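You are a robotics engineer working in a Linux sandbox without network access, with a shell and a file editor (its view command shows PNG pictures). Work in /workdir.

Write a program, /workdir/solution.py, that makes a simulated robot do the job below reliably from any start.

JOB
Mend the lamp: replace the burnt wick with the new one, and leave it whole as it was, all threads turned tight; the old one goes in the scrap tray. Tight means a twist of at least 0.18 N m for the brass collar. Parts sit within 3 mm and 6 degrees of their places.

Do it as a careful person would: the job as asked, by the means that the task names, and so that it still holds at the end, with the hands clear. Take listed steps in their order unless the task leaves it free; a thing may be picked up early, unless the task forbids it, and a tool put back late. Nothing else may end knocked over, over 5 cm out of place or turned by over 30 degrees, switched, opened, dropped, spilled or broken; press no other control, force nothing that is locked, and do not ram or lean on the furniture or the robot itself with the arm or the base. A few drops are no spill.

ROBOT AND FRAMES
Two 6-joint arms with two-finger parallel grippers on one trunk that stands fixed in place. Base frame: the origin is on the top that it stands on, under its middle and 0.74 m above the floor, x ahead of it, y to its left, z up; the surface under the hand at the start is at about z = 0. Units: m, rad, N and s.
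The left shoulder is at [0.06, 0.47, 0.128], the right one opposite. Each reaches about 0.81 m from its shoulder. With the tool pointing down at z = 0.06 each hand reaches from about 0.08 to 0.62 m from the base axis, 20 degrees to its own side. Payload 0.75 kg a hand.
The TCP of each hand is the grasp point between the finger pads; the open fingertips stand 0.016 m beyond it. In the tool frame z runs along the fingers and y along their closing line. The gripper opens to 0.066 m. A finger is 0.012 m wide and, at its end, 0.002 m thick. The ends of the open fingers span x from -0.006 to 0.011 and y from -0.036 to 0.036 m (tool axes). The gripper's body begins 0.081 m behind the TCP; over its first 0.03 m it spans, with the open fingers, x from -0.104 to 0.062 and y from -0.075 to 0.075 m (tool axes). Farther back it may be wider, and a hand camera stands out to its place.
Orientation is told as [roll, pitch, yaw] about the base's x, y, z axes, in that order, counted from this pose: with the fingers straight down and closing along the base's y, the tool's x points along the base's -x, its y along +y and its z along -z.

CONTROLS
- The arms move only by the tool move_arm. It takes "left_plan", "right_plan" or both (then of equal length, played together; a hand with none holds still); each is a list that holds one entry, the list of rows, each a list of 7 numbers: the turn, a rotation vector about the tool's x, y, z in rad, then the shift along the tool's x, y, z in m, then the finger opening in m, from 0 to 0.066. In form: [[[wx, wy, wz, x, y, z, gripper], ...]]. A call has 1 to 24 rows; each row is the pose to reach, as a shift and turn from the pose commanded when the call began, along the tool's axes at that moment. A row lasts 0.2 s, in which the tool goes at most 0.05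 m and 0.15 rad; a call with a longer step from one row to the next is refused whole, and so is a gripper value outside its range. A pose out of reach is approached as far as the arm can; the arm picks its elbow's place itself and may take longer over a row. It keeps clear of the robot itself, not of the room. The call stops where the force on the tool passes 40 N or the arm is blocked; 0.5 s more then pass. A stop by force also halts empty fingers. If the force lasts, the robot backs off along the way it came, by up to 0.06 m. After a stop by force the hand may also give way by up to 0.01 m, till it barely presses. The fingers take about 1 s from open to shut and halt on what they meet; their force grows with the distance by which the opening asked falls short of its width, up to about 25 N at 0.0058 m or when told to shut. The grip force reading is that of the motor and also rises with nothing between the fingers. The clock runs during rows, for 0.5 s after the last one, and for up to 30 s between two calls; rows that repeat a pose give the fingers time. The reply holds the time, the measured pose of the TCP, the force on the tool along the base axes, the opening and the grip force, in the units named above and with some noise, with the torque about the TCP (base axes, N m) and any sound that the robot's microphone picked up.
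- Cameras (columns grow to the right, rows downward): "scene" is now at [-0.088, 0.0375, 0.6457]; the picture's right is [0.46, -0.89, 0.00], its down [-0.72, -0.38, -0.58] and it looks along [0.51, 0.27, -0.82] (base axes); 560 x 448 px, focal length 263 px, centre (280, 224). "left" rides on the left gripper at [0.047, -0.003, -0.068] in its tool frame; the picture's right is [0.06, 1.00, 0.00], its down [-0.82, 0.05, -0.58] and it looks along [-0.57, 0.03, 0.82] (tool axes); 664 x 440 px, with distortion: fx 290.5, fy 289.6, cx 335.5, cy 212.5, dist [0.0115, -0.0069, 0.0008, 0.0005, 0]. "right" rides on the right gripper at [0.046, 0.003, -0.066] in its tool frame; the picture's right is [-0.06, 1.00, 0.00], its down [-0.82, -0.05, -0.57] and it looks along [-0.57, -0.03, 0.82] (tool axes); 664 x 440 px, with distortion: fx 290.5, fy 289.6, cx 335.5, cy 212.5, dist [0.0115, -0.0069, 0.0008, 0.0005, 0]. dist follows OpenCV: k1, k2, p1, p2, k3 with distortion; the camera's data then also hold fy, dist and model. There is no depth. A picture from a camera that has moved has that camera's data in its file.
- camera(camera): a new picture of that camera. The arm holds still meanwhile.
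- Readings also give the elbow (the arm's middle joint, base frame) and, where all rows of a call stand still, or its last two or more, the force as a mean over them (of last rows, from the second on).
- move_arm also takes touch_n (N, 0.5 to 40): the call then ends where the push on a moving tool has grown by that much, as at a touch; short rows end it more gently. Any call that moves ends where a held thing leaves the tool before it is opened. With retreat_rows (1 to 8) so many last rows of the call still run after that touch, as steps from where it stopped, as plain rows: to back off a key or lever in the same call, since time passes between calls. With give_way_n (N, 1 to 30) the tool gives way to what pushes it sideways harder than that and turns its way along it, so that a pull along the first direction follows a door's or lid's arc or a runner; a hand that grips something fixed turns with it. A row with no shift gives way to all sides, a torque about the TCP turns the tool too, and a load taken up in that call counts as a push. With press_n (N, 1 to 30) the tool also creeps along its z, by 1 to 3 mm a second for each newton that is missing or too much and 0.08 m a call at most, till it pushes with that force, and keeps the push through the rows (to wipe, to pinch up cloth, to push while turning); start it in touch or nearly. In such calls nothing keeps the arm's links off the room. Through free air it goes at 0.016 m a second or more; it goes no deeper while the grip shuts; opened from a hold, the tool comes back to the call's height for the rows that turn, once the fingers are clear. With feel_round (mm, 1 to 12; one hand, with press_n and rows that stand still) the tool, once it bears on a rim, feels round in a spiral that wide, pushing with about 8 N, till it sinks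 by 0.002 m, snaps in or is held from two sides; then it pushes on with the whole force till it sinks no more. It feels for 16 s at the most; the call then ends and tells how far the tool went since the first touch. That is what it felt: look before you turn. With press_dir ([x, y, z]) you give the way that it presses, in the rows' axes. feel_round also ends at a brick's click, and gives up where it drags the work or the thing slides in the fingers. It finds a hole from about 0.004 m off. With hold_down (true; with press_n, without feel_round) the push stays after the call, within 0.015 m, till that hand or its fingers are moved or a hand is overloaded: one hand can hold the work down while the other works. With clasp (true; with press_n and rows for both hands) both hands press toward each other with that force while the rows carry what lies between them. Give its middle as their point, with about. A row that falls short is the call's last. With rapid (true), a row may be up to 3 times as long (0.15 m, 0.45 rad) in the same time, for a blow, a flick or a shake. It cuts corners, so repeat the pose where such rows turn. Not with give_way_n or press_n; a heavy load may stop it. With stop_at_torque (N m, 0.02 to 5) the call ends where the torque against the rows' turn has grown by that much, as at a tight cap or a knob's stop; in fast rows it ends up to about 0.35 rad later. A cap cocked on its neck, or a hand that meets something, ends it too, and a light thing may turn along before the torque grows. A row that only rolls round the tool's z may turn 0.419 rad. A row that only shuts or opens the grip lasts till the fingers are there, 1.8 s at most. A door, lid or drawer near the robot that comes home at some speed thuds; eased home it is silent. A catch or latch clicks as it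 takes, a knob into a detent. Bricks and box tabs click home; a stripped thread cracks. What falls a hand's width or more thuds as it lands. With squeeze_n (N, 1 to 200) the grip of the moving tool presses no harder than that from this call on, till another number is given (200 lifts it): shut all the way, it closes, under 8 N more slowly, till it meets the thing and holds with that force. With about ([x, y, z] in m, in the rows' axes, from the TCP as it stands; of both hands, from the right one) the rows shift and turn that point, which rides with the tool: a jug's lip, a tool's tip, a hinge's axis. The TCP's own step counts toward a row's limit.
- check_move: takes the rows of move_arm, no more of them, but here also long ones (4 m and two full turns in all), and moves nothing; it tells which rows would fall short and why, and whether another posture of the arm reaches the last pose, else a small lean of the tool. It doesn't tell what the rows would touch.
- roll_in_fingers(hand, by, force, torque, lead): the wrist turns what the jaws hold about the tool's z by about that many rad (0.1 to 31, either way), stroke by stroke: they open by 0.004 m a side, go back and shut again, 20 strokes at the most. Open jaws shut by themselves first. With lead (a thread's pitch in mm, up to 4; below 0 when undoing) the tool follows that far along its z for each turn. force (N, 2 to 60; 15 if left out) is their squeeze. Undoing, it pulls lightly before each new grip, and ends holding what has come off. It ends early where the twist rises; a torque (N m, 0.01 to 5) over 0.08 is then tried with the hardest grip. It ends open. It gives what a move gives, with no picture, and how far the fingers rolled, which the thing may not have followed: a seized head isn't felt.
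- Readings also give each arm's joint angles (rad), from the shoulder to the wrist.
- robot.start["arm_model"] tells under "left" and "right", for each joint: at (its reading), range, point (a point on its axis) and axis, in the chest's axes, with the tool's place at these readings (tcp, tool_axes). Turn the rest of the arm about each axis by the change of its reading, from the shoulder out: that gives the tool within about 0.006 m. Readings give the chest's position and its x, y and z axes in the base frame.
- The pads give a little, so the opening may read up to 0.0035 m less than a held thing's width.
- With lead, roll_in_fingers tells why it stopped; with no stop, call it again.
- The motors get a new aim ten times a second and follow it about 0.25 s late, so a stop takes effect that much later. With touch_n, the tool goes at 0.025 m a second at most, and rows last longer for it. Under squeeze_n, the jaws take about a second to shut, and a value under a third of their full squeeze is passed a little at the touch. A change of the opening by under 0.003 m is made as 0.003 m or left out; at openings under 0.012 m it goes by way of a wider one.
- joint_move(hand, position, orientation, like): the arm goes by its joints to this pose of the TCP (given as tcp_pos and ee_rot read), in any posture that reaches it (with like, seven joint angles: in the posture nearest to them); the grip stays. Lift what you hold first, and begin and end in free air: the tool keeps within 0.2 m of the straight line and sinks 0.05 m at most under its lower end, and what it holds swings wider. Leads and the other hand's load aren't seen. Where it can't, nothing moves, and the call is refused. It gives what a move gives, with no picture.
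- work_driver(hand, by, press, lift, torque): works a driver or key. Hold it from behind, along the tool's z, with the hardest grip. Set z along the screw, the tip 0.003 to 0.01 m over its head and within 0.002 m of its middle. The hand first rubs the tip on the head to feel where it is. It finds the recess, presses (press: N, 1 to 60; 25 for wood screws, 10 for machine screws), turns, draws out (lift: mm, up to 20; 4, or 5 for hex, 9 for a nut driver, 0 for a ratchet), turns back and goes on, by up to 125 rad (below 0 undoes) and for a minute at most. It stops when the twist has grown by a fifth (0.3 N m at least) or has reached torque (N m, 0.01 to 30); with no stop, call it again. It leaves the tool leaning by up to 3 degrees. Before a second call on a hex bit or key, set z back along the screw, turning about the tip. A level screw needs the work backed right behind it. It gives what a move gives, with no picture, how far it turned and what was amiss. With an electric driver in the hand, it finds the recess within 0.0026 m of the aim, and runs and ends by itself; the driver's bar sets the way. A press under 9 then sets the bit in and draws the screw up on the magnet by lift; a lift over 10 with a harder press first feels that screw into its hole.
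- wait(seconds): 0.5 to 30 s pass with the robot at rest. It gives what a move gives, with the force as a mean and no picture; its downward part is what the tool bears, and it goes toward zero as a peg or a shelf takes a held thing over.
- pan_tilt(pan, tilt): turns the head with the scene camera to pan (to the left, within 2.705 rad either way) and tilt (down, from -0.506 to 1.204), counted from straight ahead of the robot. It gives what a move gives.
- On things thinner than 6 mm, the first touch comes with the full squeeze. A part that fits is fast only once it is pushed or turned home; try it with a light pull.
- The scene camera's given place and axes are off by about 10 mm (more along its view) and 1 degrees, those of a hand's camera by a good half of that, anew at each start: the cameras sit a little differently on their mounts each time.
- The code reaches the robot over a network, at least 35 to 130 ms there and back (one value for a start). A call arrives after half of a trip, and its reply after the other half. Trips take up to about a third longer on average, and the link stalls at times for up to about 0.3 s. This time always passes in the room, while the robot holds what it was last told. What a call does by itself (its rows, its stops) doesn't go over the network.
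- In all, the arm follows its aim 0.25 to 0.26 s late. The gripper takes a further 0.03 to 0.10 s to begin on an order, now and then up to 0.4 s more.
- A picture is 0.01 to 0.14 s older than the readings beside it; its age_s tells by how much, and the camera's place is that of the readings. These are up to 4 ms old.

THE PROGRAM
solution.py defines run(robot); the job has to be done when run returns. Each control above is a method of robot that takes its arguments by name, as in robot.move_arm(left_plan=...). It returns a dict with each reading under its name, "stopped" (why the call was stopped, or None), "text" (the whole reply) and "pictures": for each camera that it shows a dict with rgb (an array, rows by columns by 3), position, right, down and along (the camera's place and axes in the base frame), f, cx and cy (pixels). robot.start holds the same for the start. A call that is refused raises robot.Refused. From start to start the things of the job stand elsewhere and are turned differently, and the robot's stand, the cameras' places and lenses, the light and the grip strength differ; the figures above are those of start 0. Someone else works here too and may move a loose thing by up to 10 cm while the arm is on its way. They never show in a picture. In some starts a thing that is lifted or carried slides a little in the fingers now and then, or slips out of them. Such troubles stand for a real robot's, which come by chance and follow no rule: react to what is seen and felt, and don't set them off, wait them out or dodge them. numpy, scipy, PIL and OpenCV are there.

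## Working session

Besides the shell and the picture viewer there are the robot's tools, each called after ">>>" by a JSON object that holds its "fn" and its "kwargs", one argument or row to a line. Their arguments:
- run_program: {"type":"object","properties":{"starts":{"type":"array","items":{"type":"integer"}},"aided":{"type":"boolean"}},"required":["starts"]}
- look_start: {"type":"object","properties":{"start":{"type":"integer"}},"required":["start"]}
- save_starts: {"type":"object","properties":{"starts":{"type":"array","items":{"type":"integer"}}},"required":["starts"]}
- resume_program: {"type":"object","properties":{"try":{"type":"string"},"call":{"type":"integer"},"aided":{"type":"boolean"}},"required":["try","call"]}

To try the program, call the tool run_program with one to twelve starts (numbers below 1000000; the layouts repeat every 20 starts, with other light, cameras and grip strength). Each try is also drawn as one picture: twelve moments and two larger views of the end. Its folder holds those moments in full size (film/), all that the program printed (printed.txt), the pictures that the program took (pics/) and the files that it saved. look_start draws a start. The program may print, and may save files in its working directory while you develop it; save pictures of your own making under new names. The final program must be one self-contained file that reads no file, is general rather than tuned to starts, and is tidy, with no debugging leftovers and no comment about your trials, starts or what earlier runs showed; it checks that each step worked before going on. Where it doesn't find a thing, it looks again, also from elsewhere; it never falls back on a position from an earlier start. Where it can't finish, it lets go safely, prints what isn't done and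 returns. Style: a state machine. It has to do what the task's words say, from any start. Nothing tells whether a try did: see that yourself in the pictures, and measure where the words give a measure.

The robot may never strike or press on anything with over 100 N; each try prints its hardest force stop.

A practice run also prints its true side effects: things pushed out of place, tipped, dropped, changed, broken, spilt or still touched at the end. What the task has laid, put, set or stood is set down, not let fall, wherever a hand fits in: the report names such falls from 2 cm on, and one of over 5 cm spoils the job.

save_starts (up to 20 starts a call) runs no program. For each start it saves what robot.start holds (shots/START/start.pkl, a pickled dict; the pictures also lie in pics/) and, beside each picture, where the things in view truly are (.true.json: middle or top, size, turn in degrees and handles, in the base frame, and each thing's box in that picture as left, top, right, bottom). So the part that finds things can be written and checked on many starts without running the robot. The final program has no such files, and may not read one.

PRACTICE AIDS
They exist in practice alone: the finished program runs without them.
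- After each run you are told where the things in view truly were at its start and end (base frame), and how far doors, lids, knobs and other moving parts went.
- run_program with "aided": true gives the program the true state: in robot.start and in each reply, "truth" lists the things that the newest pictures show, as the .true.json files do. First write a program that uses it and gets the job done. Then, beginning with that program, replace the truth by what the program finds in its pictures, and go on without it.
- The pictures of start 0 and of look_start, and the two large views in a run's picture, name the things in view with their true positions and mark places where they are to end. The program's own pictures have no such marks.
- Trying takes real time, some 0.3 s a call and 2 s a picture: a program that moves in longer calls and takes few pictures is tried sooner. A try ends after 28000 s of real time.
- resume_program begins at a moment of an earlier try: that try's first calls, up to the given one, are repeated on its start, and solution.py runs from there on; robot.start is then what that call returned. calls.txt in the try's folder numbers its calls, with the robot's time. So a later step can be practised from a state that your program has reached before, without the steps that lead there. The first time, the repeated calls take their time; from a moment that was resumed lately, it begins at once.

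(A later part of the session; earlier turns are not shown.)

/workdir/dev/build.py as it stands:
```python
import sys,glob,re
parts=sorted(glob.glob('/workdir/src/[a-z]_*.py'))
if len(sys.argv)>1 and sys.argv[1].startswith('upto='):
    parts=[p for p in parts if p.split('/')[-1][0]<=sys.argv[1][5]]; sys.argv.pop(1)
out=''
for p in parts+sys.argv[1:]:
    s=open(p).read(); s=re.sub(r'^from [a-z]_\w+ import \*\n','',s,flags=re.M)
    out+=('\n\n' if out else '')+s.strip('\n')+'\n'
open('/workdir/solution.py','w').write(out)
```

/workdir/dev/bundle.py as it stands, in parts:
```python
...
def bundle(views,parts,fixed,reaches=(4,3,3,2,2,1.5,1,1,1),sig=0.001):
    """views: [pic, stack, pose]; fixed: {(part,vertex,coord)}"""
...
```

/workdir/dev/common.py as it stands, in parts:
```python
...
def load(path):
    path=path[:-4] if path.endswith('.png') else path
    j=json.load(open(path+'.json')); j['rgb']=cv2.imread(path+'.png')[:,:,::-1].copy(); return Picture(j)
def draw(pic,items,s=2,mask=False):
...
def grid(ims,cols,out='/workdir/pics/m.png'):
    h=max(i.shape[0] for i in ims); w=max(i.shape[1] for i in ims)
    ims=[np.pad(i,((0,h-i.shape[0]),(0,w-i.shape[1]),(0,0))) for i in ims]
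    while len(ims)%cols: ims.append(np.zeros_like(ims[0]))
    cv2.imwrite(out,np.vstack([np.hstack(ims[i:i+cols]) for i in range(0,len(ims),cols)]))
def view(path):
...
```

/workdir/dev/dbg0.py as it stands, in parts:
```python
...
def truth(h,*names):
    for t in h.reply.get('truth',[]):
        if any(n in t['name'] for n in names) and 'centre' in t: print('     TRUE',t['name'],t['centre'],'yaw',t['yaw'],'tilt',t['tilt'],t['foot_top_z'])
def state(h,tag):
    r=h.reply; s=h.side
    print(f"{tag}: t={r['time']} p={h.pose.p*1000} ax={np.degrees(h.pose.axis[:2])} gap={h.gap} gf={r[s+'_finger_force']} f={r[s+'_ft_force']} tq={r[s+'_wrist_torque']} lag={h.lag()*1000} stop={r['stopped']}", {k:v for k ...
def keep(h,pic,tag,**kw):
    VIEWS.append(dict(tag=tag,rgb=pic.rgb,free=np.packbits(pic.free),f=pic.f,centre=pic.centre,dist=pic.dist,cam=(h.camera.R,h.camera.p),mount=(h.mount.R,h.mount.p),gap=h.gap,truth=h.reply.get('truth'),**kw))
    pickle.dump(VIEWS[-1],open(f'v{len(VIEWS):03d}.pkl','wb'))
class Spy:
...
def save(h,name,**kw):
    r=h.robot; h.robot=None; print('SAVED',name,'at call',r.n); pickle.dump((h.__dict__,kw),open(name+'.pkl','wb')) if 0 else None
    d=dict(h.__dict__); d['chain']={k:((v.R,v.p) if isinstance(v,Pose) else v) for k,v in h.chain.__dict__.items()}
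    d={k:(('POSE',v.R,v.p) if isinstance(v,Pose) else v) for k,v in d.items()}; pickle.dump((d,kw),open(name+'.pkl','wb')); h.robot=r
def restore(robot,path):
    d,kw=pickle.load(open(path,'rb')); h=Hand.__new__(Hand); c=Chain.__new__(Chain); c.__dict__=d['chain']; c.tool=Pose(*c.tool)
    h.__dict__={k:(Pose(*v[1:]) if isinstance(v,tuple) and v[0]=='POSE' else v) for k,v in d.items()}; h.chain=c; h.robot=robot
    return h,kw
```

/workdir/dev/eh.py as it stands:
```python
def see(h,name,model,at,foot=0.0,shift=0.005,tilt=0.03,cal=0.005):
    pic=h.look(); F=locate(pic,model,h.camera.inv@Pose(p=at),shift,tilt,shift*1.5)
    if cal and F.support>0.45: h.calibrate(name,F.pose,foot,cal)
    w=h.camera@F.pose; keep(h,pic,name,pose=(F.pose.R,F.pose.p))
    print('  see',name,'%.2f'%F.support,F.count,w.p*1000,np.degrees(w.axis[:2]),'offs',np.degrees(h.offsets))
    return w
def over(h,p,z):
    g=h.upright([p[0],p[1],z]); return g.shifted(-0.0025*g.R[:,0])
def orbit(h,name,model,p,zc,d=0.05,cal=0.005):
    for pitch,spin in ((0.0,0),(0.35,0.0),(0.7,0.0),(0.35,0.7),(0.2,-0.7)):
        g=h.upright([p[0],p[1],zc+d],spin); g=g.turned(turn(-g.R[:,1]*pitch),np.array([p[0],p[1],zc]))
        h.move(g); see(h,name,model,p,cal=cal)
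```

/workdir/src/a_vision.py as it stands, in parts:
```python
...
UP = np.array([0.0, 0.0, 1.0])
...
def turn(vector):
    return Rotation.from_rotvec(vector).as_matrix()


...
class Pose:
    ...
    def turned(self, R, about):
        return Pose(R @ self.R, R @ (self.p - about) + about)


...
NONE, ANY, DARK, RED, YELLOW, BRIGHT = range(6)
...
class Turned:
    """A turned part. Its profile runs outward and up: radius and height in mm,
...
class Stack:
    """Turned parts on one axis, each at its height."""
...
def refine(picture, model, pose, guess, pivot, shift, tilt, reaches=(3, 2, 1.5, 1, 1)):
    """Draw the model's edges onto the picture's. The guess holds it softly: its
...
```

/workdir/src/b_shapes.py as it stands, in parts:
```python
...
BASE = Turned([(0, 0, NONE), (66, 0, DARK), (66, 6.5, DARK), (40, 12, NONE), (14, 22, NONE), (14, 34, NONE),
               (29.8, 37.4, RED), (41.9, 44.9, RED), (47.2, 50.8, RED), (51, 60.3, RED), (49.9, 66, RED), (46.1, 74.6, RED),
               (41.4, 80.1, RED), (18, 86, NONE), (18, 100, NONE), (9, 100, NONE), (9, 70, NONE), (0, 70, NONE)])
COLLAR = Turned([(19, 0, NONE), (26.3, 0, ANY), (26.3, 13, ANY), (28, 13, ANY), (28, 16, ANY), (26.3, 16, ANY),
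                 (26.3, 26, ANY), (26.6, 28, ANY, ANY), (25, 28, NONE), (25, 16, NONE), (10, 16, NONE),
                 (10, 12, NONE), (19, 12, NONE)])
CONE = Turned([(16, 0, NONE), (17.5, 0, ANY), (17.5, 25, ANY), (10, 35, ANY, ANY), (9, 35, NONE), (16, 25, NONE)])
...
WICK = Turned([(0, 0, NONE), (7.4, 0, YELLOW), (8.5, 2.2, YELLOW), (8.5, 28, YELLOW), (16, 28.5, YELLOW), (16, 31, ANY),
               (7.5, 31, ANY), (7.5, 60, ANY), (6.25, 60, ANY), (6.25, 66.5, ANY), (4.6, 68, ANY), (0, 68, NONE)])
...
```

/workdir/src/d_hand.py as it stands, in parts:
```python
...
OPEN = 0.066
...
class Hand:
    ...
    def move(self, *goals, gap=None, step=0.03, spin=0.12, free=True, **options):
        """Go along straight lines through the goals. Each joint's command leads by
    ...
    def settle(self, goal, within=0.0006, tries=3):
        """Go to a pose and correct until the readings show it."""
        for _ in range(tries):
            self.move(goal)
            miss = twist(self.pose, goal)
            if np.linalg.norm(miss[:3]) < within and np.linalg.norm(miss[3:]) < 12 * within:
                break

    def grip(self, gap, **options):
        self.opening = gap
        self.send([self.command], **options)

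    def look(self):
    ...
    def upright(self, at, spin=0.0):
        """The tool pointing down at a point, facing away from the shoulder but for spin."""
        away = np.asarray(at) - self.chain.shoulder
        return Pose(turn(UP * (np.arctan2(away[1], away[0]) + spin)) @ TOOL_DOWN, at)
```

View /workdir/pics/m.png

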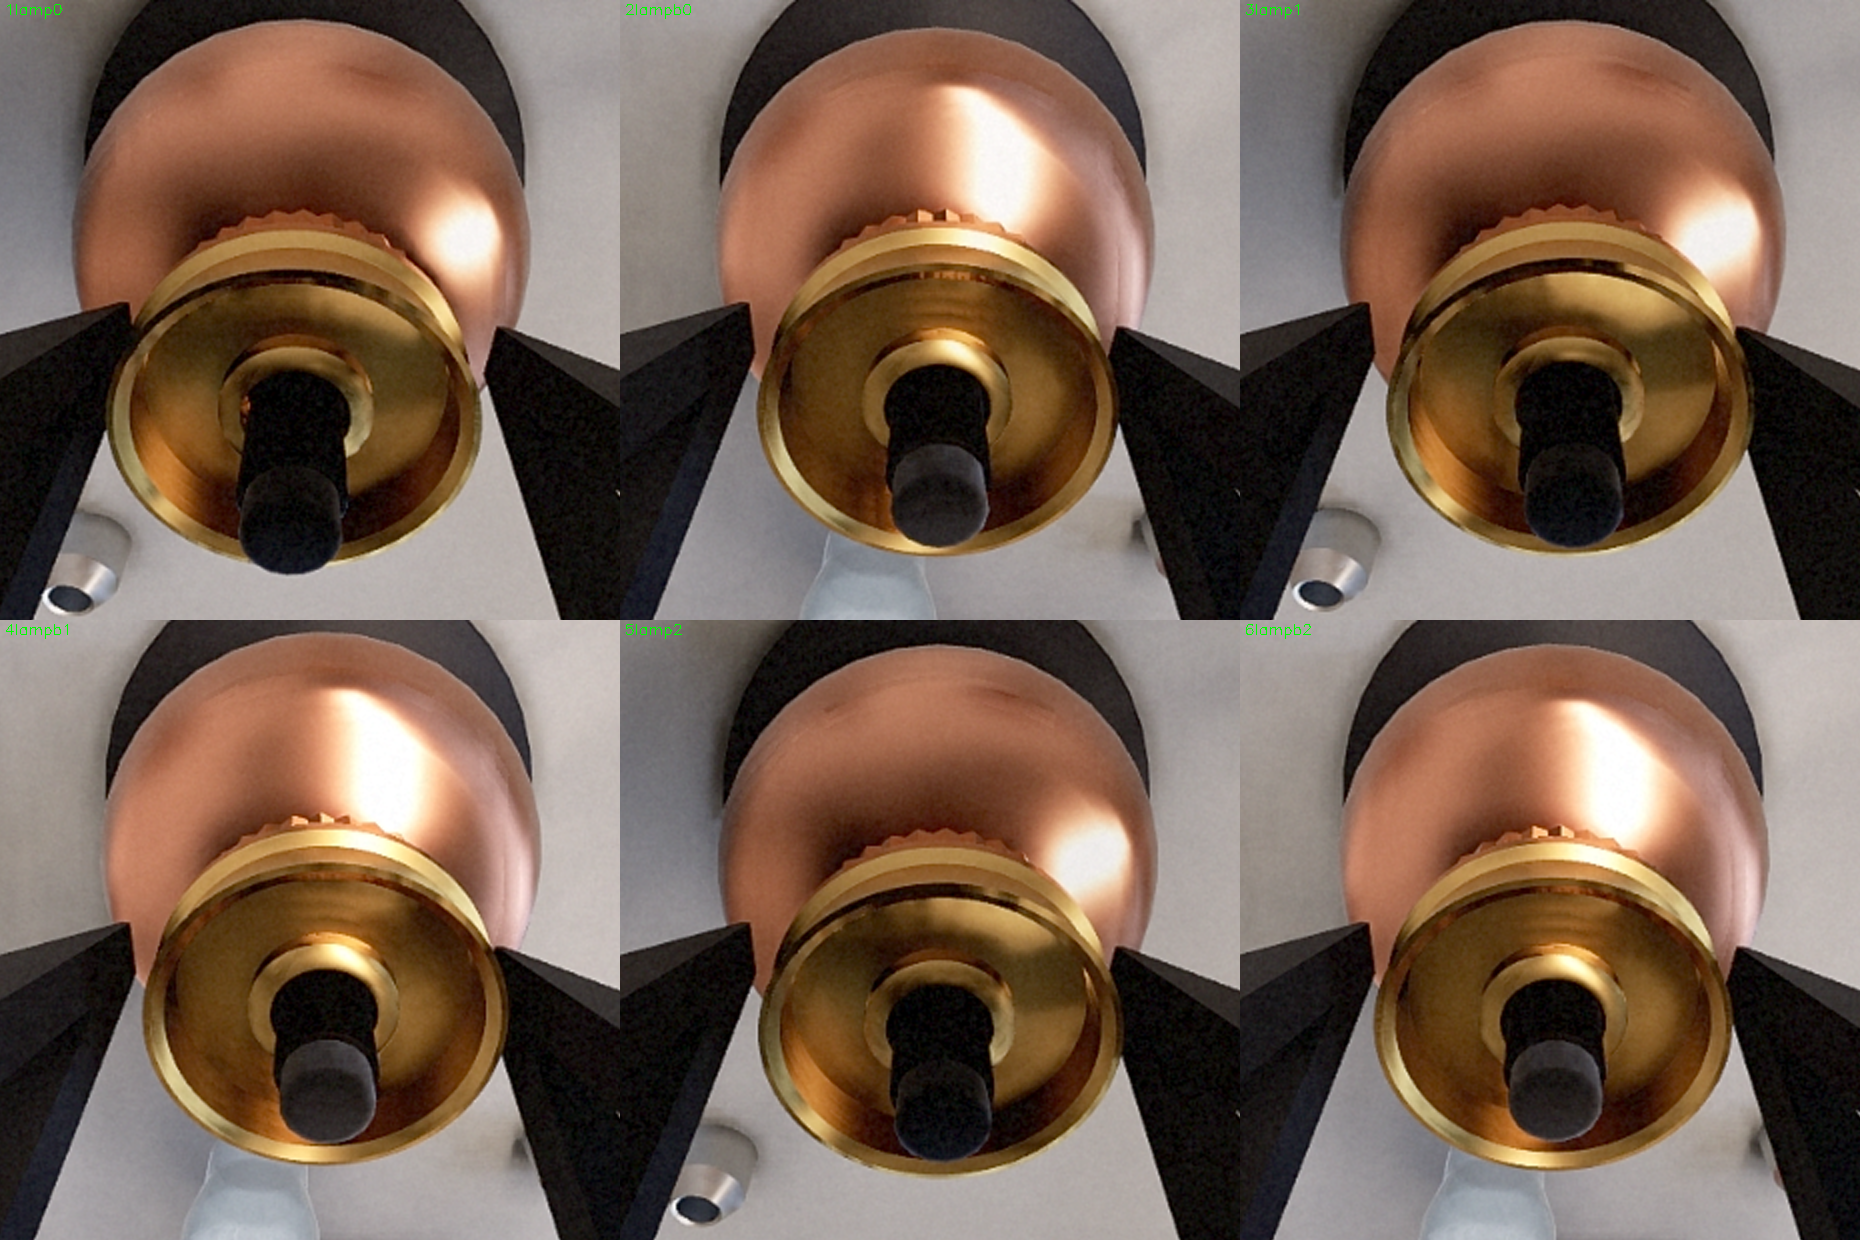

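```bash
cd /workdir; cat > dev/e6.py <<'EOF'
def orbit2(h,name,model,p,zc,d=0.05,cal=None):
    for pitch,spin in ((0.0,0),(0.3,0.0),(0.0,1.0),(0.0,-1.0)):
        g=h.upright([p[0],p[1],zc+d],spin); g=g.turned(turn(-g.R[:,1]*pitch),np.array([p[0],p[1],zc]))
        h.move(g); see(h,name,model,p,cal=cal)
def run(robot):
    robot=Spy(robot); robot.n=118; h,kw=restore(robot,'/workdir/runs/008_start0/stroke4.pkl'); L=kw['L']
    B=Stack((BASE,0),(COLLAR,.097),(WICK,.072))
    def at(spin,z=0.116): return h.upright([L[0],L[1],z],spin)
    h.move(at(1.2),at(0),spin=0.14); L=see(h,'lampc',B,L).p
    h.settle(at(0)); state(h,'at'); L=see(h,'lampc',B,L).p
    h.grip(0.0,squeeze_n=200); state(h,'grip'); truth(h,'collar','base'); keep(h,h.look(),'held collar')
    h.move(at(0,0.13),step=0.005); state(h,'lift'); truth(h,'collar','base','burnt'); keep(h,h.look(),'held collar')
    h.move(at(0,0.175),step=0.01); state(h,'lift'); truth(h,'collar','base','burnt'); keep(h,h.look(),'held collar')
    S=np.array([0.17,0.17,0])
    h.move(h.upright(S+UP*0.175),h.upright(S+UP*0.035)); state(h,'above'); truth(h,'collar'); keep(h,h.look(),'held collar')
    for z in (0.023,0.019,0.015): h.move(h.upright(S+UP*z),step=0.005,free=False); state(h,'set'); truth(h,'collar')
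    h.grip(OPEN); state(h,'open'); truth(h,'collar')
    h.move(over(h,S,0.05)); see(h,'collar',Stack((COLLAR,0)),S,cal=None)
    orbit2(h,'collar',Stack((COLLAR,0)),S,0.02)
    B=Stack((BASE,0),(WICK,.072))
    h.move(over(h,S,0.19),over(h,L,0.19)); L=see(h,'lampc',B,L).p
    orbit2(h,'lampc',B,L,0.12)
    h.settle(over(h,L,0.16),); L=see(h,'lampc',B,L).p
    h.grip(0.035); h.move(over(h,L,0.122),step=0.01); h.settle(over(h,L,0.122)); state(h,'down'); see(h,'lampc',B,L)
    h.grip(0.0,squeeze_n=15); state(h,'grip'); truth(h,'burnt','base'); keep(h,h.look(),'held burnt')
    h.move(over(h,L,0.135),step=0.005); state(h,'lift'); truth(h,'burnt','base')
    h.move(over(h,L,0.17),step=0.01); state(h,'lift'); truth(h,'burnt','base'); keep(h,h.look(),'held burnt')
    S=np.array([0.255,0.455,0])
    h.move(over(h,L,0.21),over(h,[0.24,0.3],0.21),over(h,S,0.21),over(h,S,0.07)); state(h,'above'); truth(h,'burnt'); keep(h,h.look(),'held burnt')
    for z in (0.058,0.054,0.050): h.move(over(h,S,z),step=0.005,free=False); state(h,'set'); truth(h,'burnt')
    h.grip(0.04); state(h,'open'); truth(h,'burnt')
    h.move(over(h,S,0.11)); h.grip(OPEN); keep(h,h.look(),'tray'); truth(h,'burnt')
    B=Stack((BASE,0))
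    h.move(over(h,S,0.21),over(h,[0.24,0.3],0.21),over(h,L,0.19)); L=see(h,'lampc',B,L).p
    orbit2(h,'lampc',B,L,0.09,0.04)
    h.move(over(h,L,0.19))
    save(h,'empty',L=L)
EOF
python3 dev/build.py dev/dbg0.py dev/eh.py dev/e6.py
cat > dev/pp.sh <<'EOF'
#!/bin/bash
# compact print
cat $1/printed.txt | sed 's/stop=None//; s/     TRUE brass collar/ | COL/; s/     TRUE oil lamp base/ | BASE/; s/     TRUE burnt wick/ | OLD/; s/     TRUE new wick/ | NEW/; s/     TRUE flame cone/ | CONE/; s/     TRUE glass chimney/ | CHIM/; s/yaw //; s/tilt /t/; s/lag=\[[^]]*\]//' | sed ':a;N;$!ba;s/\n | / | /g' | cut -c1-${2:-260}
EOF
chmod +x dev/pp.sh
```

```text
(no output)
```

>>> {"fn": "resume_program", "kwargs": {
  "try": "008_start0",
  "call": 118,
  "aided": true
}}

```text
start 0: the program ran to its end; ended at 246 s after 70 calls; force stops 0; side effects: none; picture: runs/009_start0/film.png
truly, at the start (base frame, m): new wick middle [0.294, 0.007, 0.034], turned -172.0 degrees; flame cone middle [0.295, 0.15, 0.124], turned -90.0 degrees; glass chimney middle [0.295, 0.15, 0.174], turned -90.0 degrees; brass collar middle [0.295, 0.15, 0.105], turned -90.0 degrees; burnt wick middle [0.295, 0.15, 0.106], turned -90.0 degrees; lamp scrap top [0.255, 0.46, 0.004], turned -90.0 degrees; oil lamp base middle [0.295, 0.15, 0.05], turned -90.0 degrees; scrap tray middle [0.255, 0.46, 0.011], turned -90.0 degrees; leaflet middle [0.513, 0.164, 0.133], turned -97.0 degrees; wick holder middle [0.235, -0.15, 0.017], turned -90.0 degrees
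truly, at the end (base frame, m): new wick middle [0.294, 0.007, 0.034], turned -172.0 degrees; flame cone middle [0.171, 0.286, 0.018], turned -97.0 degrees; glass chimney middle [0.311, 0.313, 0.068], turned -68.0 degrees; brass collar middle [0.174, 0.174, 0.014], turned -45.0 degrees; burnt wick middle [0.254, 0.458, 0.038], turned -22.0 degrees; lamp scrap top [0.255, 0.46, 0.004], turned -90.0 degrees; oil lamp base middle [0.291, 0.153, 0.05], turned -77.0 degrees; leaflet middle [0.513, 0.164, 0.133], turned -97.0 degrees; wick holder middle [0.235, -0.15, 0.017], turned -90.0 degrees; scrap tray middle [0.255, 0.46, 0.011], turned -90.0 degrees
=None 
     TRUE burnt wick [0.291, 0.153, 0.106] yaw -76.0 tilt 0 [0.072, 0.14]
     TRUE oil lamp base [0.291, 0.153, 0.05] yaw -77.0 tilt 0 [0.0, 0.1]
lift: t=217.2 p=[288.7 144.9 133.5] ax=[-0.3  0.3] gap=0.0138 gf=15.0 f=[0.2, -0.9, -5.2] tq=[-0.15, -0.03, 0.04] lag=[-7.4 29.7  7.8  5.6  8.9 -0.8] stop=None 
     TRUE burnt wick [0.291, 0.153, 0.118] yaw -76.0 tilt 0 [0.084, 0.152]
     TRUE oil lamp base [0.291, 0.153, 0.05] yaw -77.0 tilt 0 [0.0, 0.1]
lift: t=218.6 p=[288.5 144.4 169.0] ax=[-0.0  0.1] gap=0.0138 gf=15.3 f=[1.0, -0.5, -4.5] tq=[-0.18, -0.03, 0.0] lag=[-5.2 29.6 10.0  4.7  5.7  2.2] stop=None 
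     TRUE burnt wick [0.291, 0.153, 0.154] yaw -76.0 tilt 0 [0.12, 0.188]
     TRUE oil lamp base [0.291, 0.153, 0.05] yaw -77.0 tilt 0 [0.0, 0.1]
above: t=223.1 p=[256.9 456.5  72.6] ax=[ 0.4 -0.0] gap=0.0138 gf=14.5 f=[0.9, 0.3, 1.4] tq=[0.07, 0.08, -0.07] lag=[-10.6 -11.4  -1.3   2.7  17.3  -6.9] stop=None 
     TRUE burnt wick [0.254, 0.46, 0.057] yaw -26.0 tilt 0 [0.022, 0.091]
set: t=224.3 p=[256.5 455.8  57.9] ax=[0.1 0.1] gap=0.0138 gf=14.5 f=[0.3, 0.3, 3.2] tq=[-0.02, 0.15, 0.04] lag=[-10.2 -12.6   2.9   3.9  14.7  -4.7] stop=None 
     TRUE burnt wick [0.254, 0.46, 0.042] yaw -26.0 tilt 0 [0.008, 0.076]
set: t=225.1 p=[256.9 454.6  54.1] ax=[0.2 0.1] gap=0.0138 gf=14.4 f=[0.1, 0.0, 6.2] tq=[-0.06, 0.21, 0.05] lag=[ -3.8 -12.9   2.0   0.3  14.0   2.5] stop=None 
     TRUE burnt wick [0.254, 0.459, 0.038] yaw -26.0 tilt 0 [0.004, 0.072]
set: t=225.9 p=[258.6 454.4  52.7] ax=[0.6 0.0] gap=0.0139 gf=15.1 f=[-0.5, -0.2, 14.4] tq=[-0.03, 0.29, 0.02] lag=[  1.0 -19.6  -3.2   0.2  17.8   7.7] stop=None 
     TRUE burnt wick [0.255, 0.458, 0.038] yaw -22.0 tilt 2 [0.004, 0.073]
open: t=227.9 p=[258.7 454.6  52.6] ax=[ 0.6 -0.1] gap=0.0398 gf=0.0 f=[2.4, -1.1, 0.6] tq=[0.11, 0.1, -0.03] lag=[ -2.2 -19.0  -3.2   2.8  17.2  -0.1] stop=None 
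     TRUE burnt wick [0.254, 0.458, 0.038] yaw -22.0 tilt 0 [0.004, 0.072]
     TRUE burnt wick [0.254, 0.458, 0.038] yaw -22.0 tilt 0 [0.004, 0.072]
  see lampc 0.85 193 [288.1 146.2  -0.3] [0.2 0.0] offs [ 0.0  0.1 -0.4  1.7  0.6  0.2]
  see lampc 0.81 226 [288.4 146.5  -0.0] [0.3 0.1] offs [ 0.0  0.1 -0.4  1.7  0.6  0.2]
  see lampc 0.82 209 [288.4 146.3   0.9] [ 0.4 -0.1] offs [ 0.0  0.1 -0.4  1.7  0.6  0.2]
  see lampc 0.87 244 [289.3 146.9  -0.2] [0.2 0.7] offs [ 0.0  0.1 -0.4  1.7  0.6  0.2]
  see lampc 0.84 240 [287.3 147.4  -0.1] [-0.2 -0.6] offs [ 0.0  0.1 -0.4  1.7  0.6  0.2]
SAVED empty at call 188
```

```bash
cd /workdir; dev/pp.sh runs/009_start0 | head -40; python3 - <<'EOF'
import pickle,glob
print([(f[-7:-4],pickle.load(open(f,'rb'))['tag']) for f in sorted(glob.glob('runs/009_start0/v*.pkl'))])
EOF
cat > dev/t12.py <<'EOF'
from common import *
D=sys.argv[1]; ims=[]
for k in sys.argv[2:]:
    pic,v=view(f'{D}/v{int(k):03d}.pkl'); im=draw(pic,[])[:600,400:940].copy(); cv2.putText(im,k+v['tag'],(4,14),0,0.5,(0,255,0),1); ims.append(im)
grid(ims,3)
EOF
python3 dev/t12.py runs/009_start0 4 5 6 7 9 13 14 20 21
```

```text
  see lampc 0.62 462 [285.9 147.2  -0.2] [0.6 0.0] offs [ 0.0 -0.0 -0.1  2.0  0.7  0.2]
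at: t=169.6 p=[285.8 146.9 115.9] ax=[0.2 0.2] gap=0.066 gf=0.1 f=[-3.7, 6.0, -1.2] tq=[0.11, -0.05, -0.03]   
  see lampc 0.63 452 [286.5 146.8   0.1] [0.5 0.1] offs [ 0.0  0.0 -0.2  2.0  0.7  0.2]
grip: t=171.9 p=[286.7 146.5 116.2] ax=[0.2 0.1] gap=0.0551 gf=25.1 f=[-3.2, 6.7, 0.1] tq=[-0.14, -0.08, -0.02]    | COL [0.291, 0.153, 0.111] -30.0 t0 [0.097, 0.125] | BASE [0.291, 0.153, 0.05] -77.0 t0 [0.0, 0.1]
lift: t=173.1 p=[285.5 148.0 129.6] ax=[-0.1  0.2] gap=0.0551 gf=25.1 f=[0.7, -1.6, -5.2] tq=[-0.09, -0.19, -0.04]    | COL [0.29, 0.154, 0.124] -30.0 t0 [0.11, 0.139] | OLD [0.291, 0.153, 0.106] -76.0 t0 [0.072, 0.14] | BASE [0.291, 0.153, 0.05] -77.0 t0 [0.0
lift: t=174.8 p=[286.2 147.3 175.1] ax=[-0.3  0.1] gap=0.0551 gf=24.6 f=[-0.3, -0.4, -5.6] tq=[-0.08, -0.16, -0.04]    | COL [0.291, 0.154, 0.17] -30.0 t0 [0.156, 0.184] | OLD [0.291, 0.153, 0.106] -76.0 t0 [0.072, 0.14] | BASE [0.291, 0.153, 0.05] -77.0 t0 [0
above: t=177.3 p=[169.9 170.0  35.6] ax=[0.2 0.1] gap=0.0551 gf=25.4 f=[0.3, -0.1, 2.6] tq=[0.1, 0.09, 0.05]    | COL [0.174, 0.175, 0.03] -45.0 t0 [0.016, 0.044]
set: t=178.5 p=[169.6 169.2  23.3] ax=[ 0.2 -0.2] gap=0.0551 gf=24.4 f=[0.0, -1.2, 1.9] tq=[0.19, 0.02, -0.05]    | COL [0.174, 0.174, 0.018] -45.0 t0 [0.004, 0.032]
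set: t=179.3 p=[169.3 168.8  19.4] ax=[ 0.0 -0.3] gap=0.0551 gf=24.9 f=[0.5, -2.1, 4.0] tq=[0.22, 0.03, 0.0]    | COL [0.174, 0.174, 0.014] -45.0 t0 [0.0, 0.028]
set: t=180.1 p=[169.5 168.8  19.2] ax=[ 0.0 -0.3] gap=0.0551 gf=24.8 f=[-1.8, 4.5, 15.3] tq=[0.11, 0.05, 0.07]    | COL [0.174, 0.174, 0.014] -45.0 t0 [0.0, 0.028]
open: t=181.0 p=[169.7 168.8  15.8] ax=[-0.1  0.0] gap=0.0656 gf=0.2 f=[-0.1, -0.5, 11.7] tq=[0.4, -0.27, 0.15]    | COL [0.174, 0.174, 0.014] -45.0 t0 [0.0, 0.028]
  see collar 0.72 199 [169.4 168.9   0.7] [0.7 2.8] offs [ 0.0  0.0 -0.2  2.0  0.7  0.2]
  see collar 0.73 183 [169.1 168.9   0.6] [1.3 2.3] offs [ 0.0  0.0 -0.2  2.0  0.7  0.2]
  see collar 0.66 222 [169.2 169.3  -0.0] [1.3 1.4] offs [ 0.0  0.0 -0.2  2.0  0.7  0.2]
  see collar 0.68 191 [169.9 170.5  -0.7] [ 0.8 -0.8] offs [ 0.0  0.0 -0.2  2.0  0.7  0.2]
  see collar 0.81 192 [167.8 169.7  -1.6] [-0.1 -1.1] offs [ 0.0  0.0 -0.2  2.0  0.7  0.2]
  see lampc 0.81 280 [287.6 146.4  -0.7] [ 0.3 -0.3] offs [ 0.0  0.0 -0.3  1.7  0.6  0.1]
  see lampc 0.81 306 [287.4 146.6  -0.8] [ 0.3 -0.2] offs [ 0.0  0.0 -0.3  1.7  0.6  0.1]
  see lampc 0.79 239 [288.5 146.1   0.6] [-0.1  0.1] offs [ 0.0  0.0 -0.3  1.7  0.6  0.1]
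  see lampc 0.84 308 [288.6 146.3  -0.6] [0.3 0.8] offs [ 0.0  0.0 -0.3  1.7  0.6  0.1]
  see lampc 0.82 304 [287.0 147.6  -0.8] [-0.4 -0.6] offs [ 0.0  0.0 -0.3  1.7  0.6  0.1]
  see lampc 0.79 303 [287.4 146.8  -0.4] [ 0.3 -0.1] offs [ 0.0  0.1 -0.3  1.8  0.6  0.1]
down: t=213.9 p=[289.0 144.8 121.4] ax=[0.0 0.1] gap=0.035 gf=0.1 f=[2.3, -2.9, -3.2] tq=[0.05, -0.08, 0.0]   
  see lampc 0.72 316 [286.8 147.0  -0.3] [ 0.4 -0.1] offs [ 0.0  0.0 -0.3  1.9  0.7  0.1]
grip: t=216.0 p=[288.2 145.0 121.4] ax=[-0.3  0.0] gap=0.0138 gf=14.9 f=[0.0, -0.6, -0.3] tq=[-0.08, -0.06, -0.02]    | OLD [0.291, 0.153, 0.106] -76.0 t0 [0.072, 0.14] | BASE [0.291, 0.153, 0.05] -77.0 t0 [0.0, 0.1]
lift: t=217.2 p=[288.7 144.9 133.5] ax=[-0.3  0.3] gap=0.0138 gf=15.0 f=[0.2, -0.9, -5.2] tq=[-0.15, -0.03, 0.04]    | OLD [0.291, 0.153, 0.118] -76.0 t0 [0.084, 0.152] | BASE [0.291, 0.153, 0.05] -77.0 t0 [0.0, 0.1]
lift: t=218.6 p=[288.5 144.4 169.0] ax=[-0.0  0.1] gap=0.0138 gf=15.3 f=[1.0, -0.5, -4.5] tq=[-0.18, -0.03, 0.0]    | OLD [0.291, 0.153, 0.154] -76.0 t0 [0.12, 0.188] | BASE [0.291, 0.153, 0.05] -77.0 t0 [0.0, 0.1]
above: t=223.1 p=[256.9 456.5  72.6] ax=[ 0.4 -0.0] gap=0.0138 gf=14.5 f=[0.9, 0.3, 1.4] tq=[0.07, 0.08, -0.07]    | OLD [0.254, 0.46, 0.057] -26.0 t0 [0.022, 0.091]
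set: t=224.3 p=[256.5 455.8  57.9] ax=[0.1 0.1] gap=0.0138 gf=14.5 f=[0.3, 0.3, 3.2] tq=[-0.02, 0.15, 0.04]    | OLD [0.254, 0.46, 0.042] -26.0 t0 [0.008, 0.076]
set: t=225.1 p=[256.9 454.6  54.1] ax=[0.2 0.1] gap=0.0138 gf=14.4 f=[0.1, 0.0, 6.2] tq=[-0.06, 0.21, 0.05]    | OLD [0.254, 0.459, 0.038] -26.0 t0 [0.004, 0.072]
set: t=225.9 p=[258.6 454.4  52.7] ax=[0.6 0.0] gap=0.0139 gf=15.1 f=[-0.5, -0.2, 14.4] tq=[-0.03, 0.29, 0.02]    | OLD [0.255, 0.458, 0.038] -22.0 t2 [0.004, 0.073]
open: t=227.9 p=[258.7 454.6  52.6] ax=[ 0.6 -0.1] gap=0.0398 gf=0.0 f=[2.4, -1.1, 0.6] tq=[0.11, 0.1, -0.03]    | OLD [0.254, 0.458, 0.038] -22.0 t0 [0.004, 0.072] | OLD [0.254, 0.458, 0.038] -22.0 t0 [0.004, 0.072]
  see lampc 0.85 193 [288.1 146.2  -0.3] [0.2 0.0] offs [ 0.0  0.1 -0.4  1.7  0.6  0.2]
  see lampc 0.81 226 [288.4 146.5  -0.0] [0.3 0.1] offs [ 0.0  0.1 -0.4  1.7  0.6  0.2]
  see lampc 0.82 209 [288.4 146.3   0.9] [ 0.4 -0.1] offs [ 0.0  0.1 -0.4  1.7  0.6  0.2]
  see lampc 0.87 244 [289.3 146.9  -0.2] [0.2 0.7] offs [ 0.0  0.1 -0.4  1.7  0.6  0.2]
  see lampc 0.84 240 [287.3 147.4  -0.1] [-0.2 -0.6] offs [ 0.0  0.1 -0.4  1.7  0.6  0.2]
SAVED empty at call 188
[('001', 'lampc'), ('002', 'lampc'), ('003', 'held collar'), ('004', 'held collar'), ('005', 'held collar'), ('006', 'held collar'), ('007', 'collar'), ('008', 'collar'), ('009', 'collar'), ('010', 'collar'), ('011', 'collar'), ('012', 'lampc'), ('013', 'lampc'), ('014', 'lampc'), ('015', 'lampc'), ('016', 'lampc'), ('017', 'lampc'), ('018', 'lampc'), ('019', 'held burnt'), ('020', 'held burnt'), ('021', 'held burnt'), ('022', 'tray'), ('023', 'lampc'), ('024', 'lampc'), ('025', 'lampc'), ('026', 'lampc'), ('027', 'lampc')]
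```

View /workdir/pics/m.png

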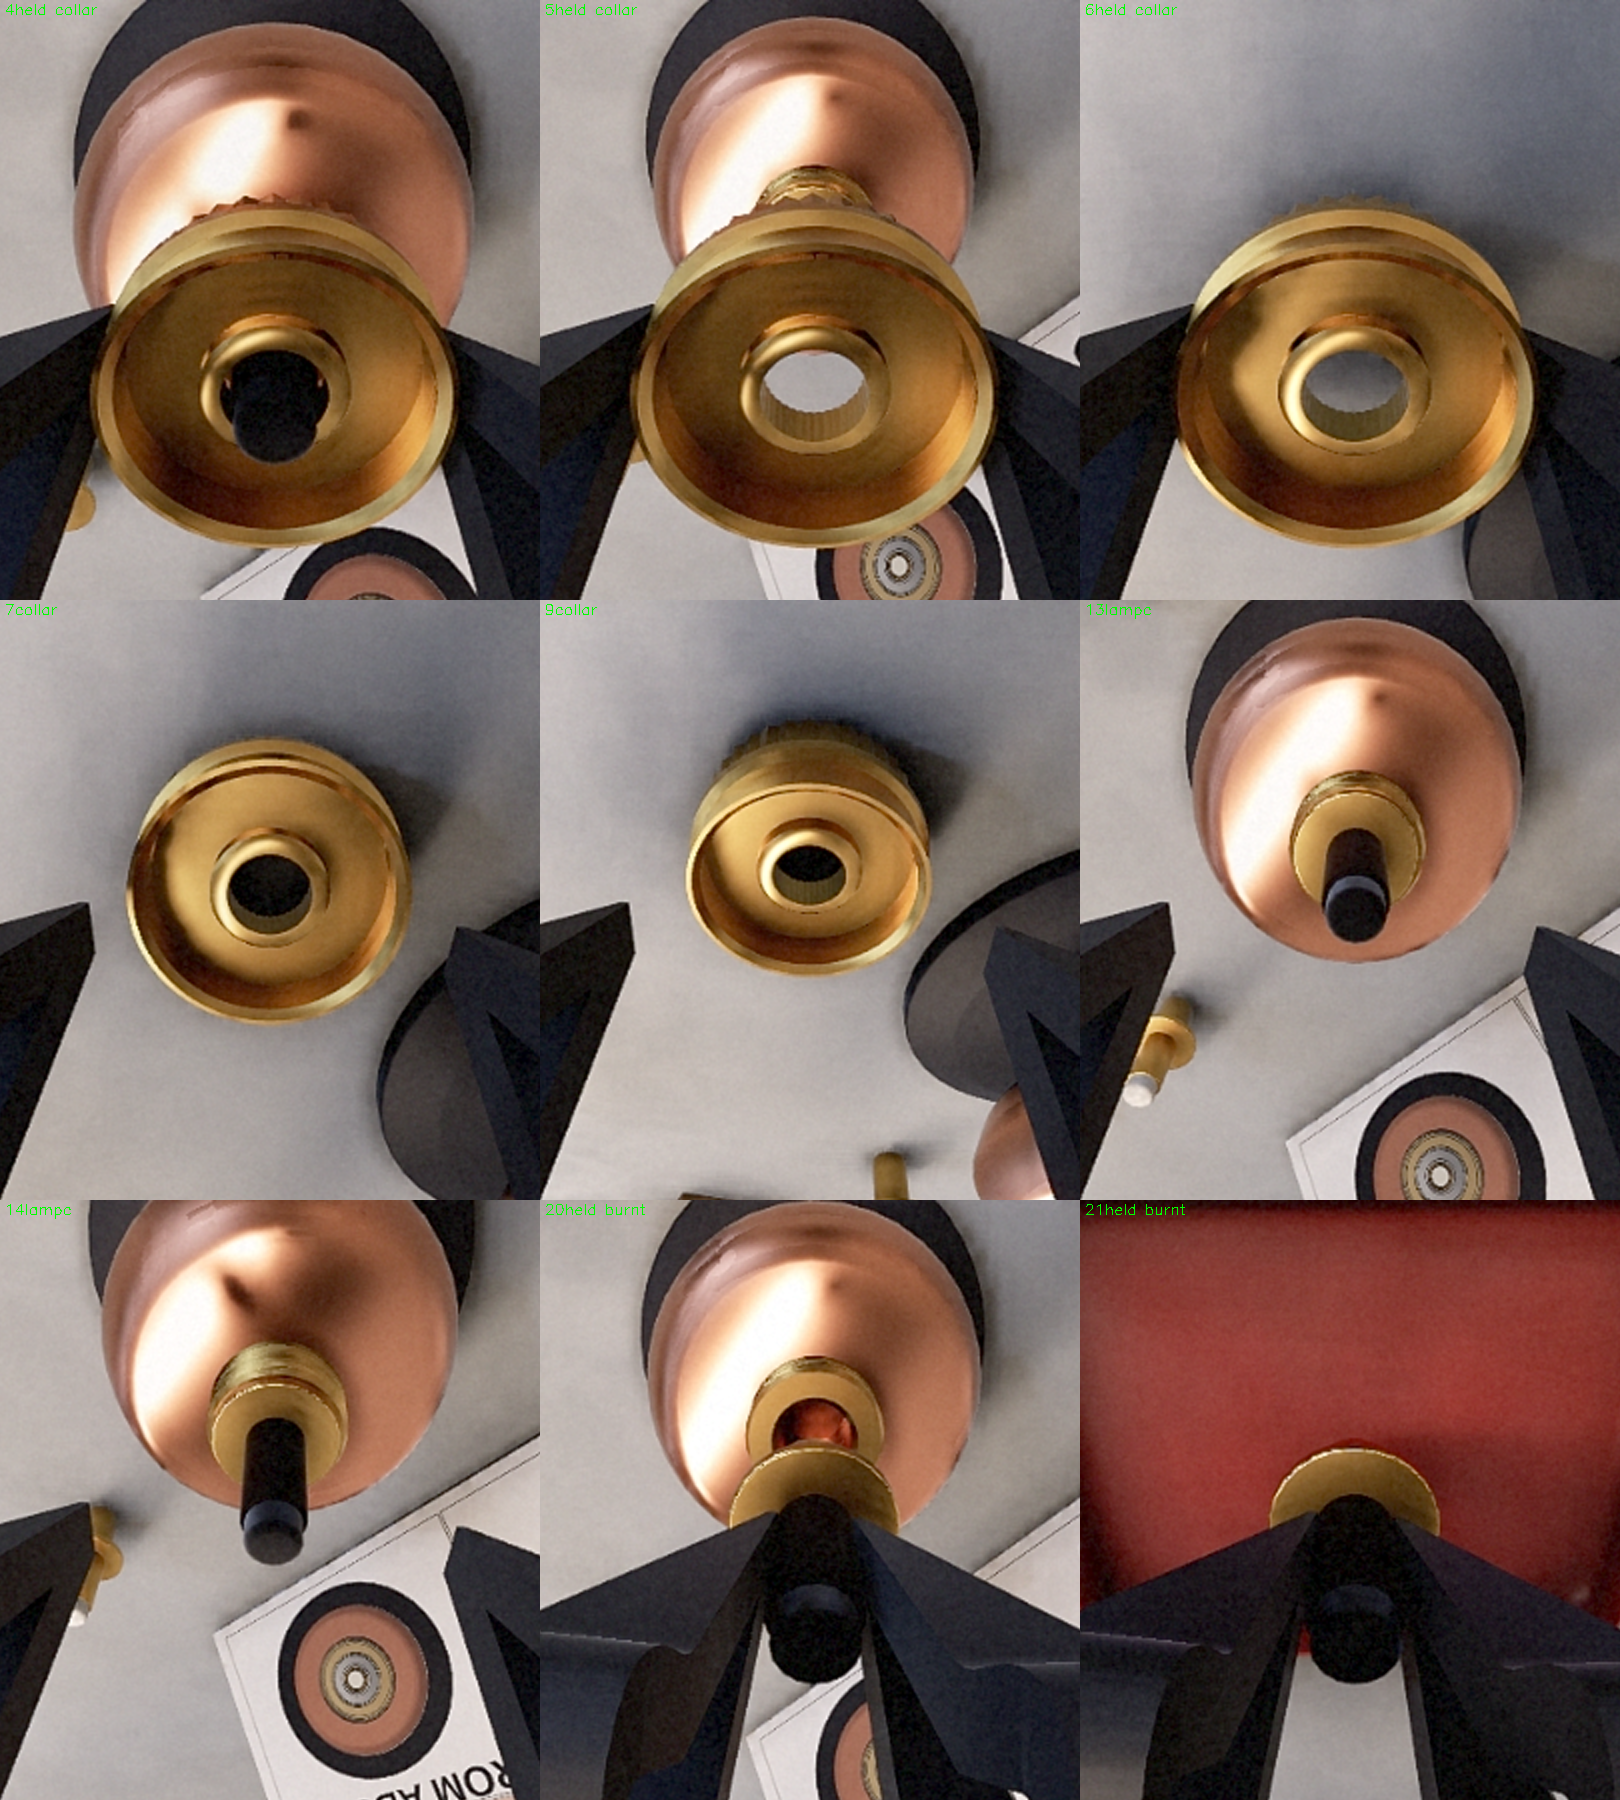

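```bash
cd /workdir/dev; cat > t13.py <<'EOF'
from common import *
ims=[]
for D,k,box in (('009',9,(270,40,420,200)),('009',25,(270,40,420,200)),('009',24,(270,40,420,200)),('009',10,(255,60,405,220))):
    pic,v=view(f'../runs/{D}_start0/v{k:03d}.pkl'); im=draw(pic,[],4)[box[1]*4:box[3]*4,box[0]*4:box[2]*4].copy(); ims.append(im)
grid(ims,2)
EOF
python3 t13.py; python3 - <<'EOF'
import pickle,glob
print([(f[-7:-4],pickle.load(open(f,'rb'))['tag']) for f in sorted(glob.glob('../runs/004_start0/v*.pkl'))])
EOF
```

```text
[('001', 'lamp'), ('002', 'lamp'), ('003', 'lamp'), ('004', 'held chimney'), ('005', 'held chimney'), ('006', 'chim'), ('007', 'lamp'), ('008', 'lampcone'), ('009', 'lampcone'), ('010', 'lampcone'), ('011', 'lampcone'), ('012', 'lampcone'), ('013', 'lamp'), ('014', 'lamp'), ('015', 'held cone'), ('016', 'held cone'), ('017', 'cone'), ('018', 'cone'), ('019', 'cone'), ('020', 'cone'), ('021', 'cone'), ('022', 'lamp'), ('023', 'lampcollar'), ('024', 'lampcollar'), ('025', 'lampcollar'), ('026', 'lampcollar'), ('027', 'lampcollar'), ('028', 'lamp'), ('029', 'lamp')]
```

View /workdir/pics/m.png

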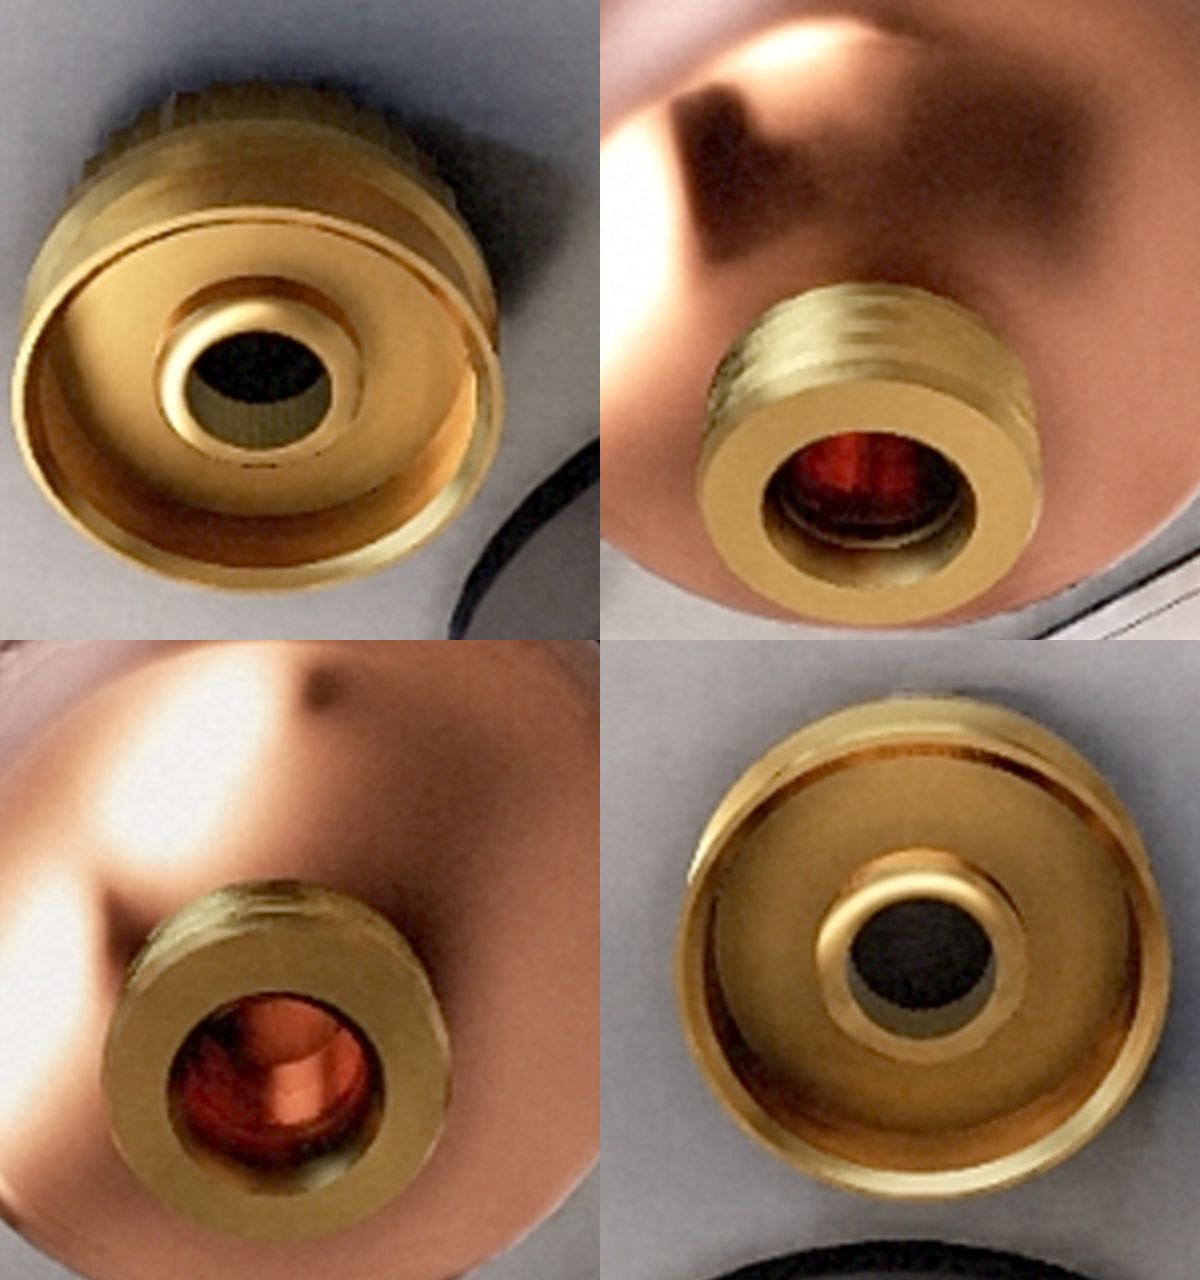

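```bash
cd /workdir/dev; cat > t14.py <<'EOF'
from bundle import *
from b_shapes import *
NECK=Turned([(10,86,NONE),(16.5,86,YELLOW),(16.5,98.5,YELLOW),(16,100,YELLOW),(10,100,ANY,ANY)])
TANK=Turned([(0, 0, NONE), (66, 0, DARK), (66, 6.5, DARK), (40, 12, NONE), (14, 22, NONE), (14, 34, NONE),
               (29.8, 37.4, RED), (41.9, 44.9, RED), (47.2, 50.8, RED), (51, 60.3, RED), (49.9, 66, RED), (46.1, 74.6, RED),
               (41.4, 80.1, RED), (16, 86, NONE), (0,86,NONE)])
COL=Turned([(17,0,NONE),(22,0,NONE),(22,13,NONE),(28,13,ANY),(28,16,ANY),(26.4,16,NONE),(26.4,28,ANY,ANY),(25.5,28,ANY,ANY),(24.5,26,ANY,NONE),(24.5,16,NONE,ANY),(12,16,NONE,ANY),(12,19,NONE),(11,21,NONE),(8.5,21,ANY,ANY),(8.5,13,NONE),(17,13,NONE)])
OLD=Turned([(0, 0, NONE), (7.4, 0, YELLOW), (8.5, 2.2, YELLOW), (8.5, 28, YELLOW), (16, 28.5, ANY), (16, 31, ANY),
               (7.5, 31, DARK), (7.5, 60, DARK), (6.25, 60, DARK), (6.25, 66.5, DARK), (4.6, 68, DARK), (0, 68, NONE)])
V=[]
def add(D,ks,st):
    for k in ks:
        pic,v=view(f'../runs/{D}_start0/v{k:03d}.pkl'); V.append([pic,st,v['pose']])
add('009',range(23,28),Stack((TANK,0),(NECK,0)))
add('009',range(12,18),Stack((TANK,0),(NECK,0),(OLD,.072)))
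add('009',range(7,12),Stack((COL,0)))
add('004',range(22,30),Stack((TANK,0),(COL,.091),(OLD,.072)))
add('006',range(12,16),Stack((TANK,0),(COL,.091),(OLD,.072)))
bundle(V,[NECK,COL,OLD],[(NECK,3,1),(NECK,4,1),(COL,6,1),(COL,7,1),(COL,9,1),(COL,10,1),(OLD,10,1)],reaches=(3,2,2,1.5,1.5,1,1,1,1))
for pic,st,pose in V:
    F=refine(pic,st,pose,pose,UP*0.05,0.005,0.03); print('%.2f'%F.support,end=' ')
grid([draw(V[i][0],[(V[i][1],V[i][2])],3)[50:750,650:1350] for i in (2,6,11,13,18,25)],3)
EOF
python3 t14.py
```

```text
(10.0, 86.0, NONE), (18.0, 87.3, YELLOW), (16.6, 98.3, YELLOW), (17.0, 100.0, YELLOW), (11.1, 100.0, ANY, ANY)
(17.0, 0.0, NONE), (22.0, 0.0, NONE), (22.0, 13.0, NONE), (28.4, 15.9, ANY), (28.0, 16.0, ANY), (26.4, 16.0, NONE), (26.5, 28.0, ANY, ANY), (26.5, 28.0, ANY, ANY), (24.8, 26.1, ANY), (24.7, 16.0, NONE, ANY), (12.6, 16.0, NONE, ANY), (12.0, 19.0, NONE), (11.0, 21.0, NONE), (8.8, 20.6, ANY, ANY), (8.5, 13.0, NONE), (17.0, 13.0, NONE)
(0.0, 0.0, NONE), (7.4, 0.0, YELLOW), (8.5, 2.2, YELLOW), (8.5, 28.0, YELLOW), (16.0, 29.9, ANY), (16.0, 30.8, ANY), (7.8, 31.0, DARK), (7.4, 59.9, DARK), (5.5, 60.1, DARK), (6.1, 66.4, DARK), (5.3, 68.0, DARK), (-0.0, 68.0, NONE)
0.82 0.73 0.77 0.81 0.75 0.77 0.74 0.76 0.75 0.73 0.73 0.64 0.76 0.65 0.71 0.84 0.78 0.71 0.72 0.75 0.75 0.84 0.74 0.75 0.78 0.73 0.74 0.75 
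```

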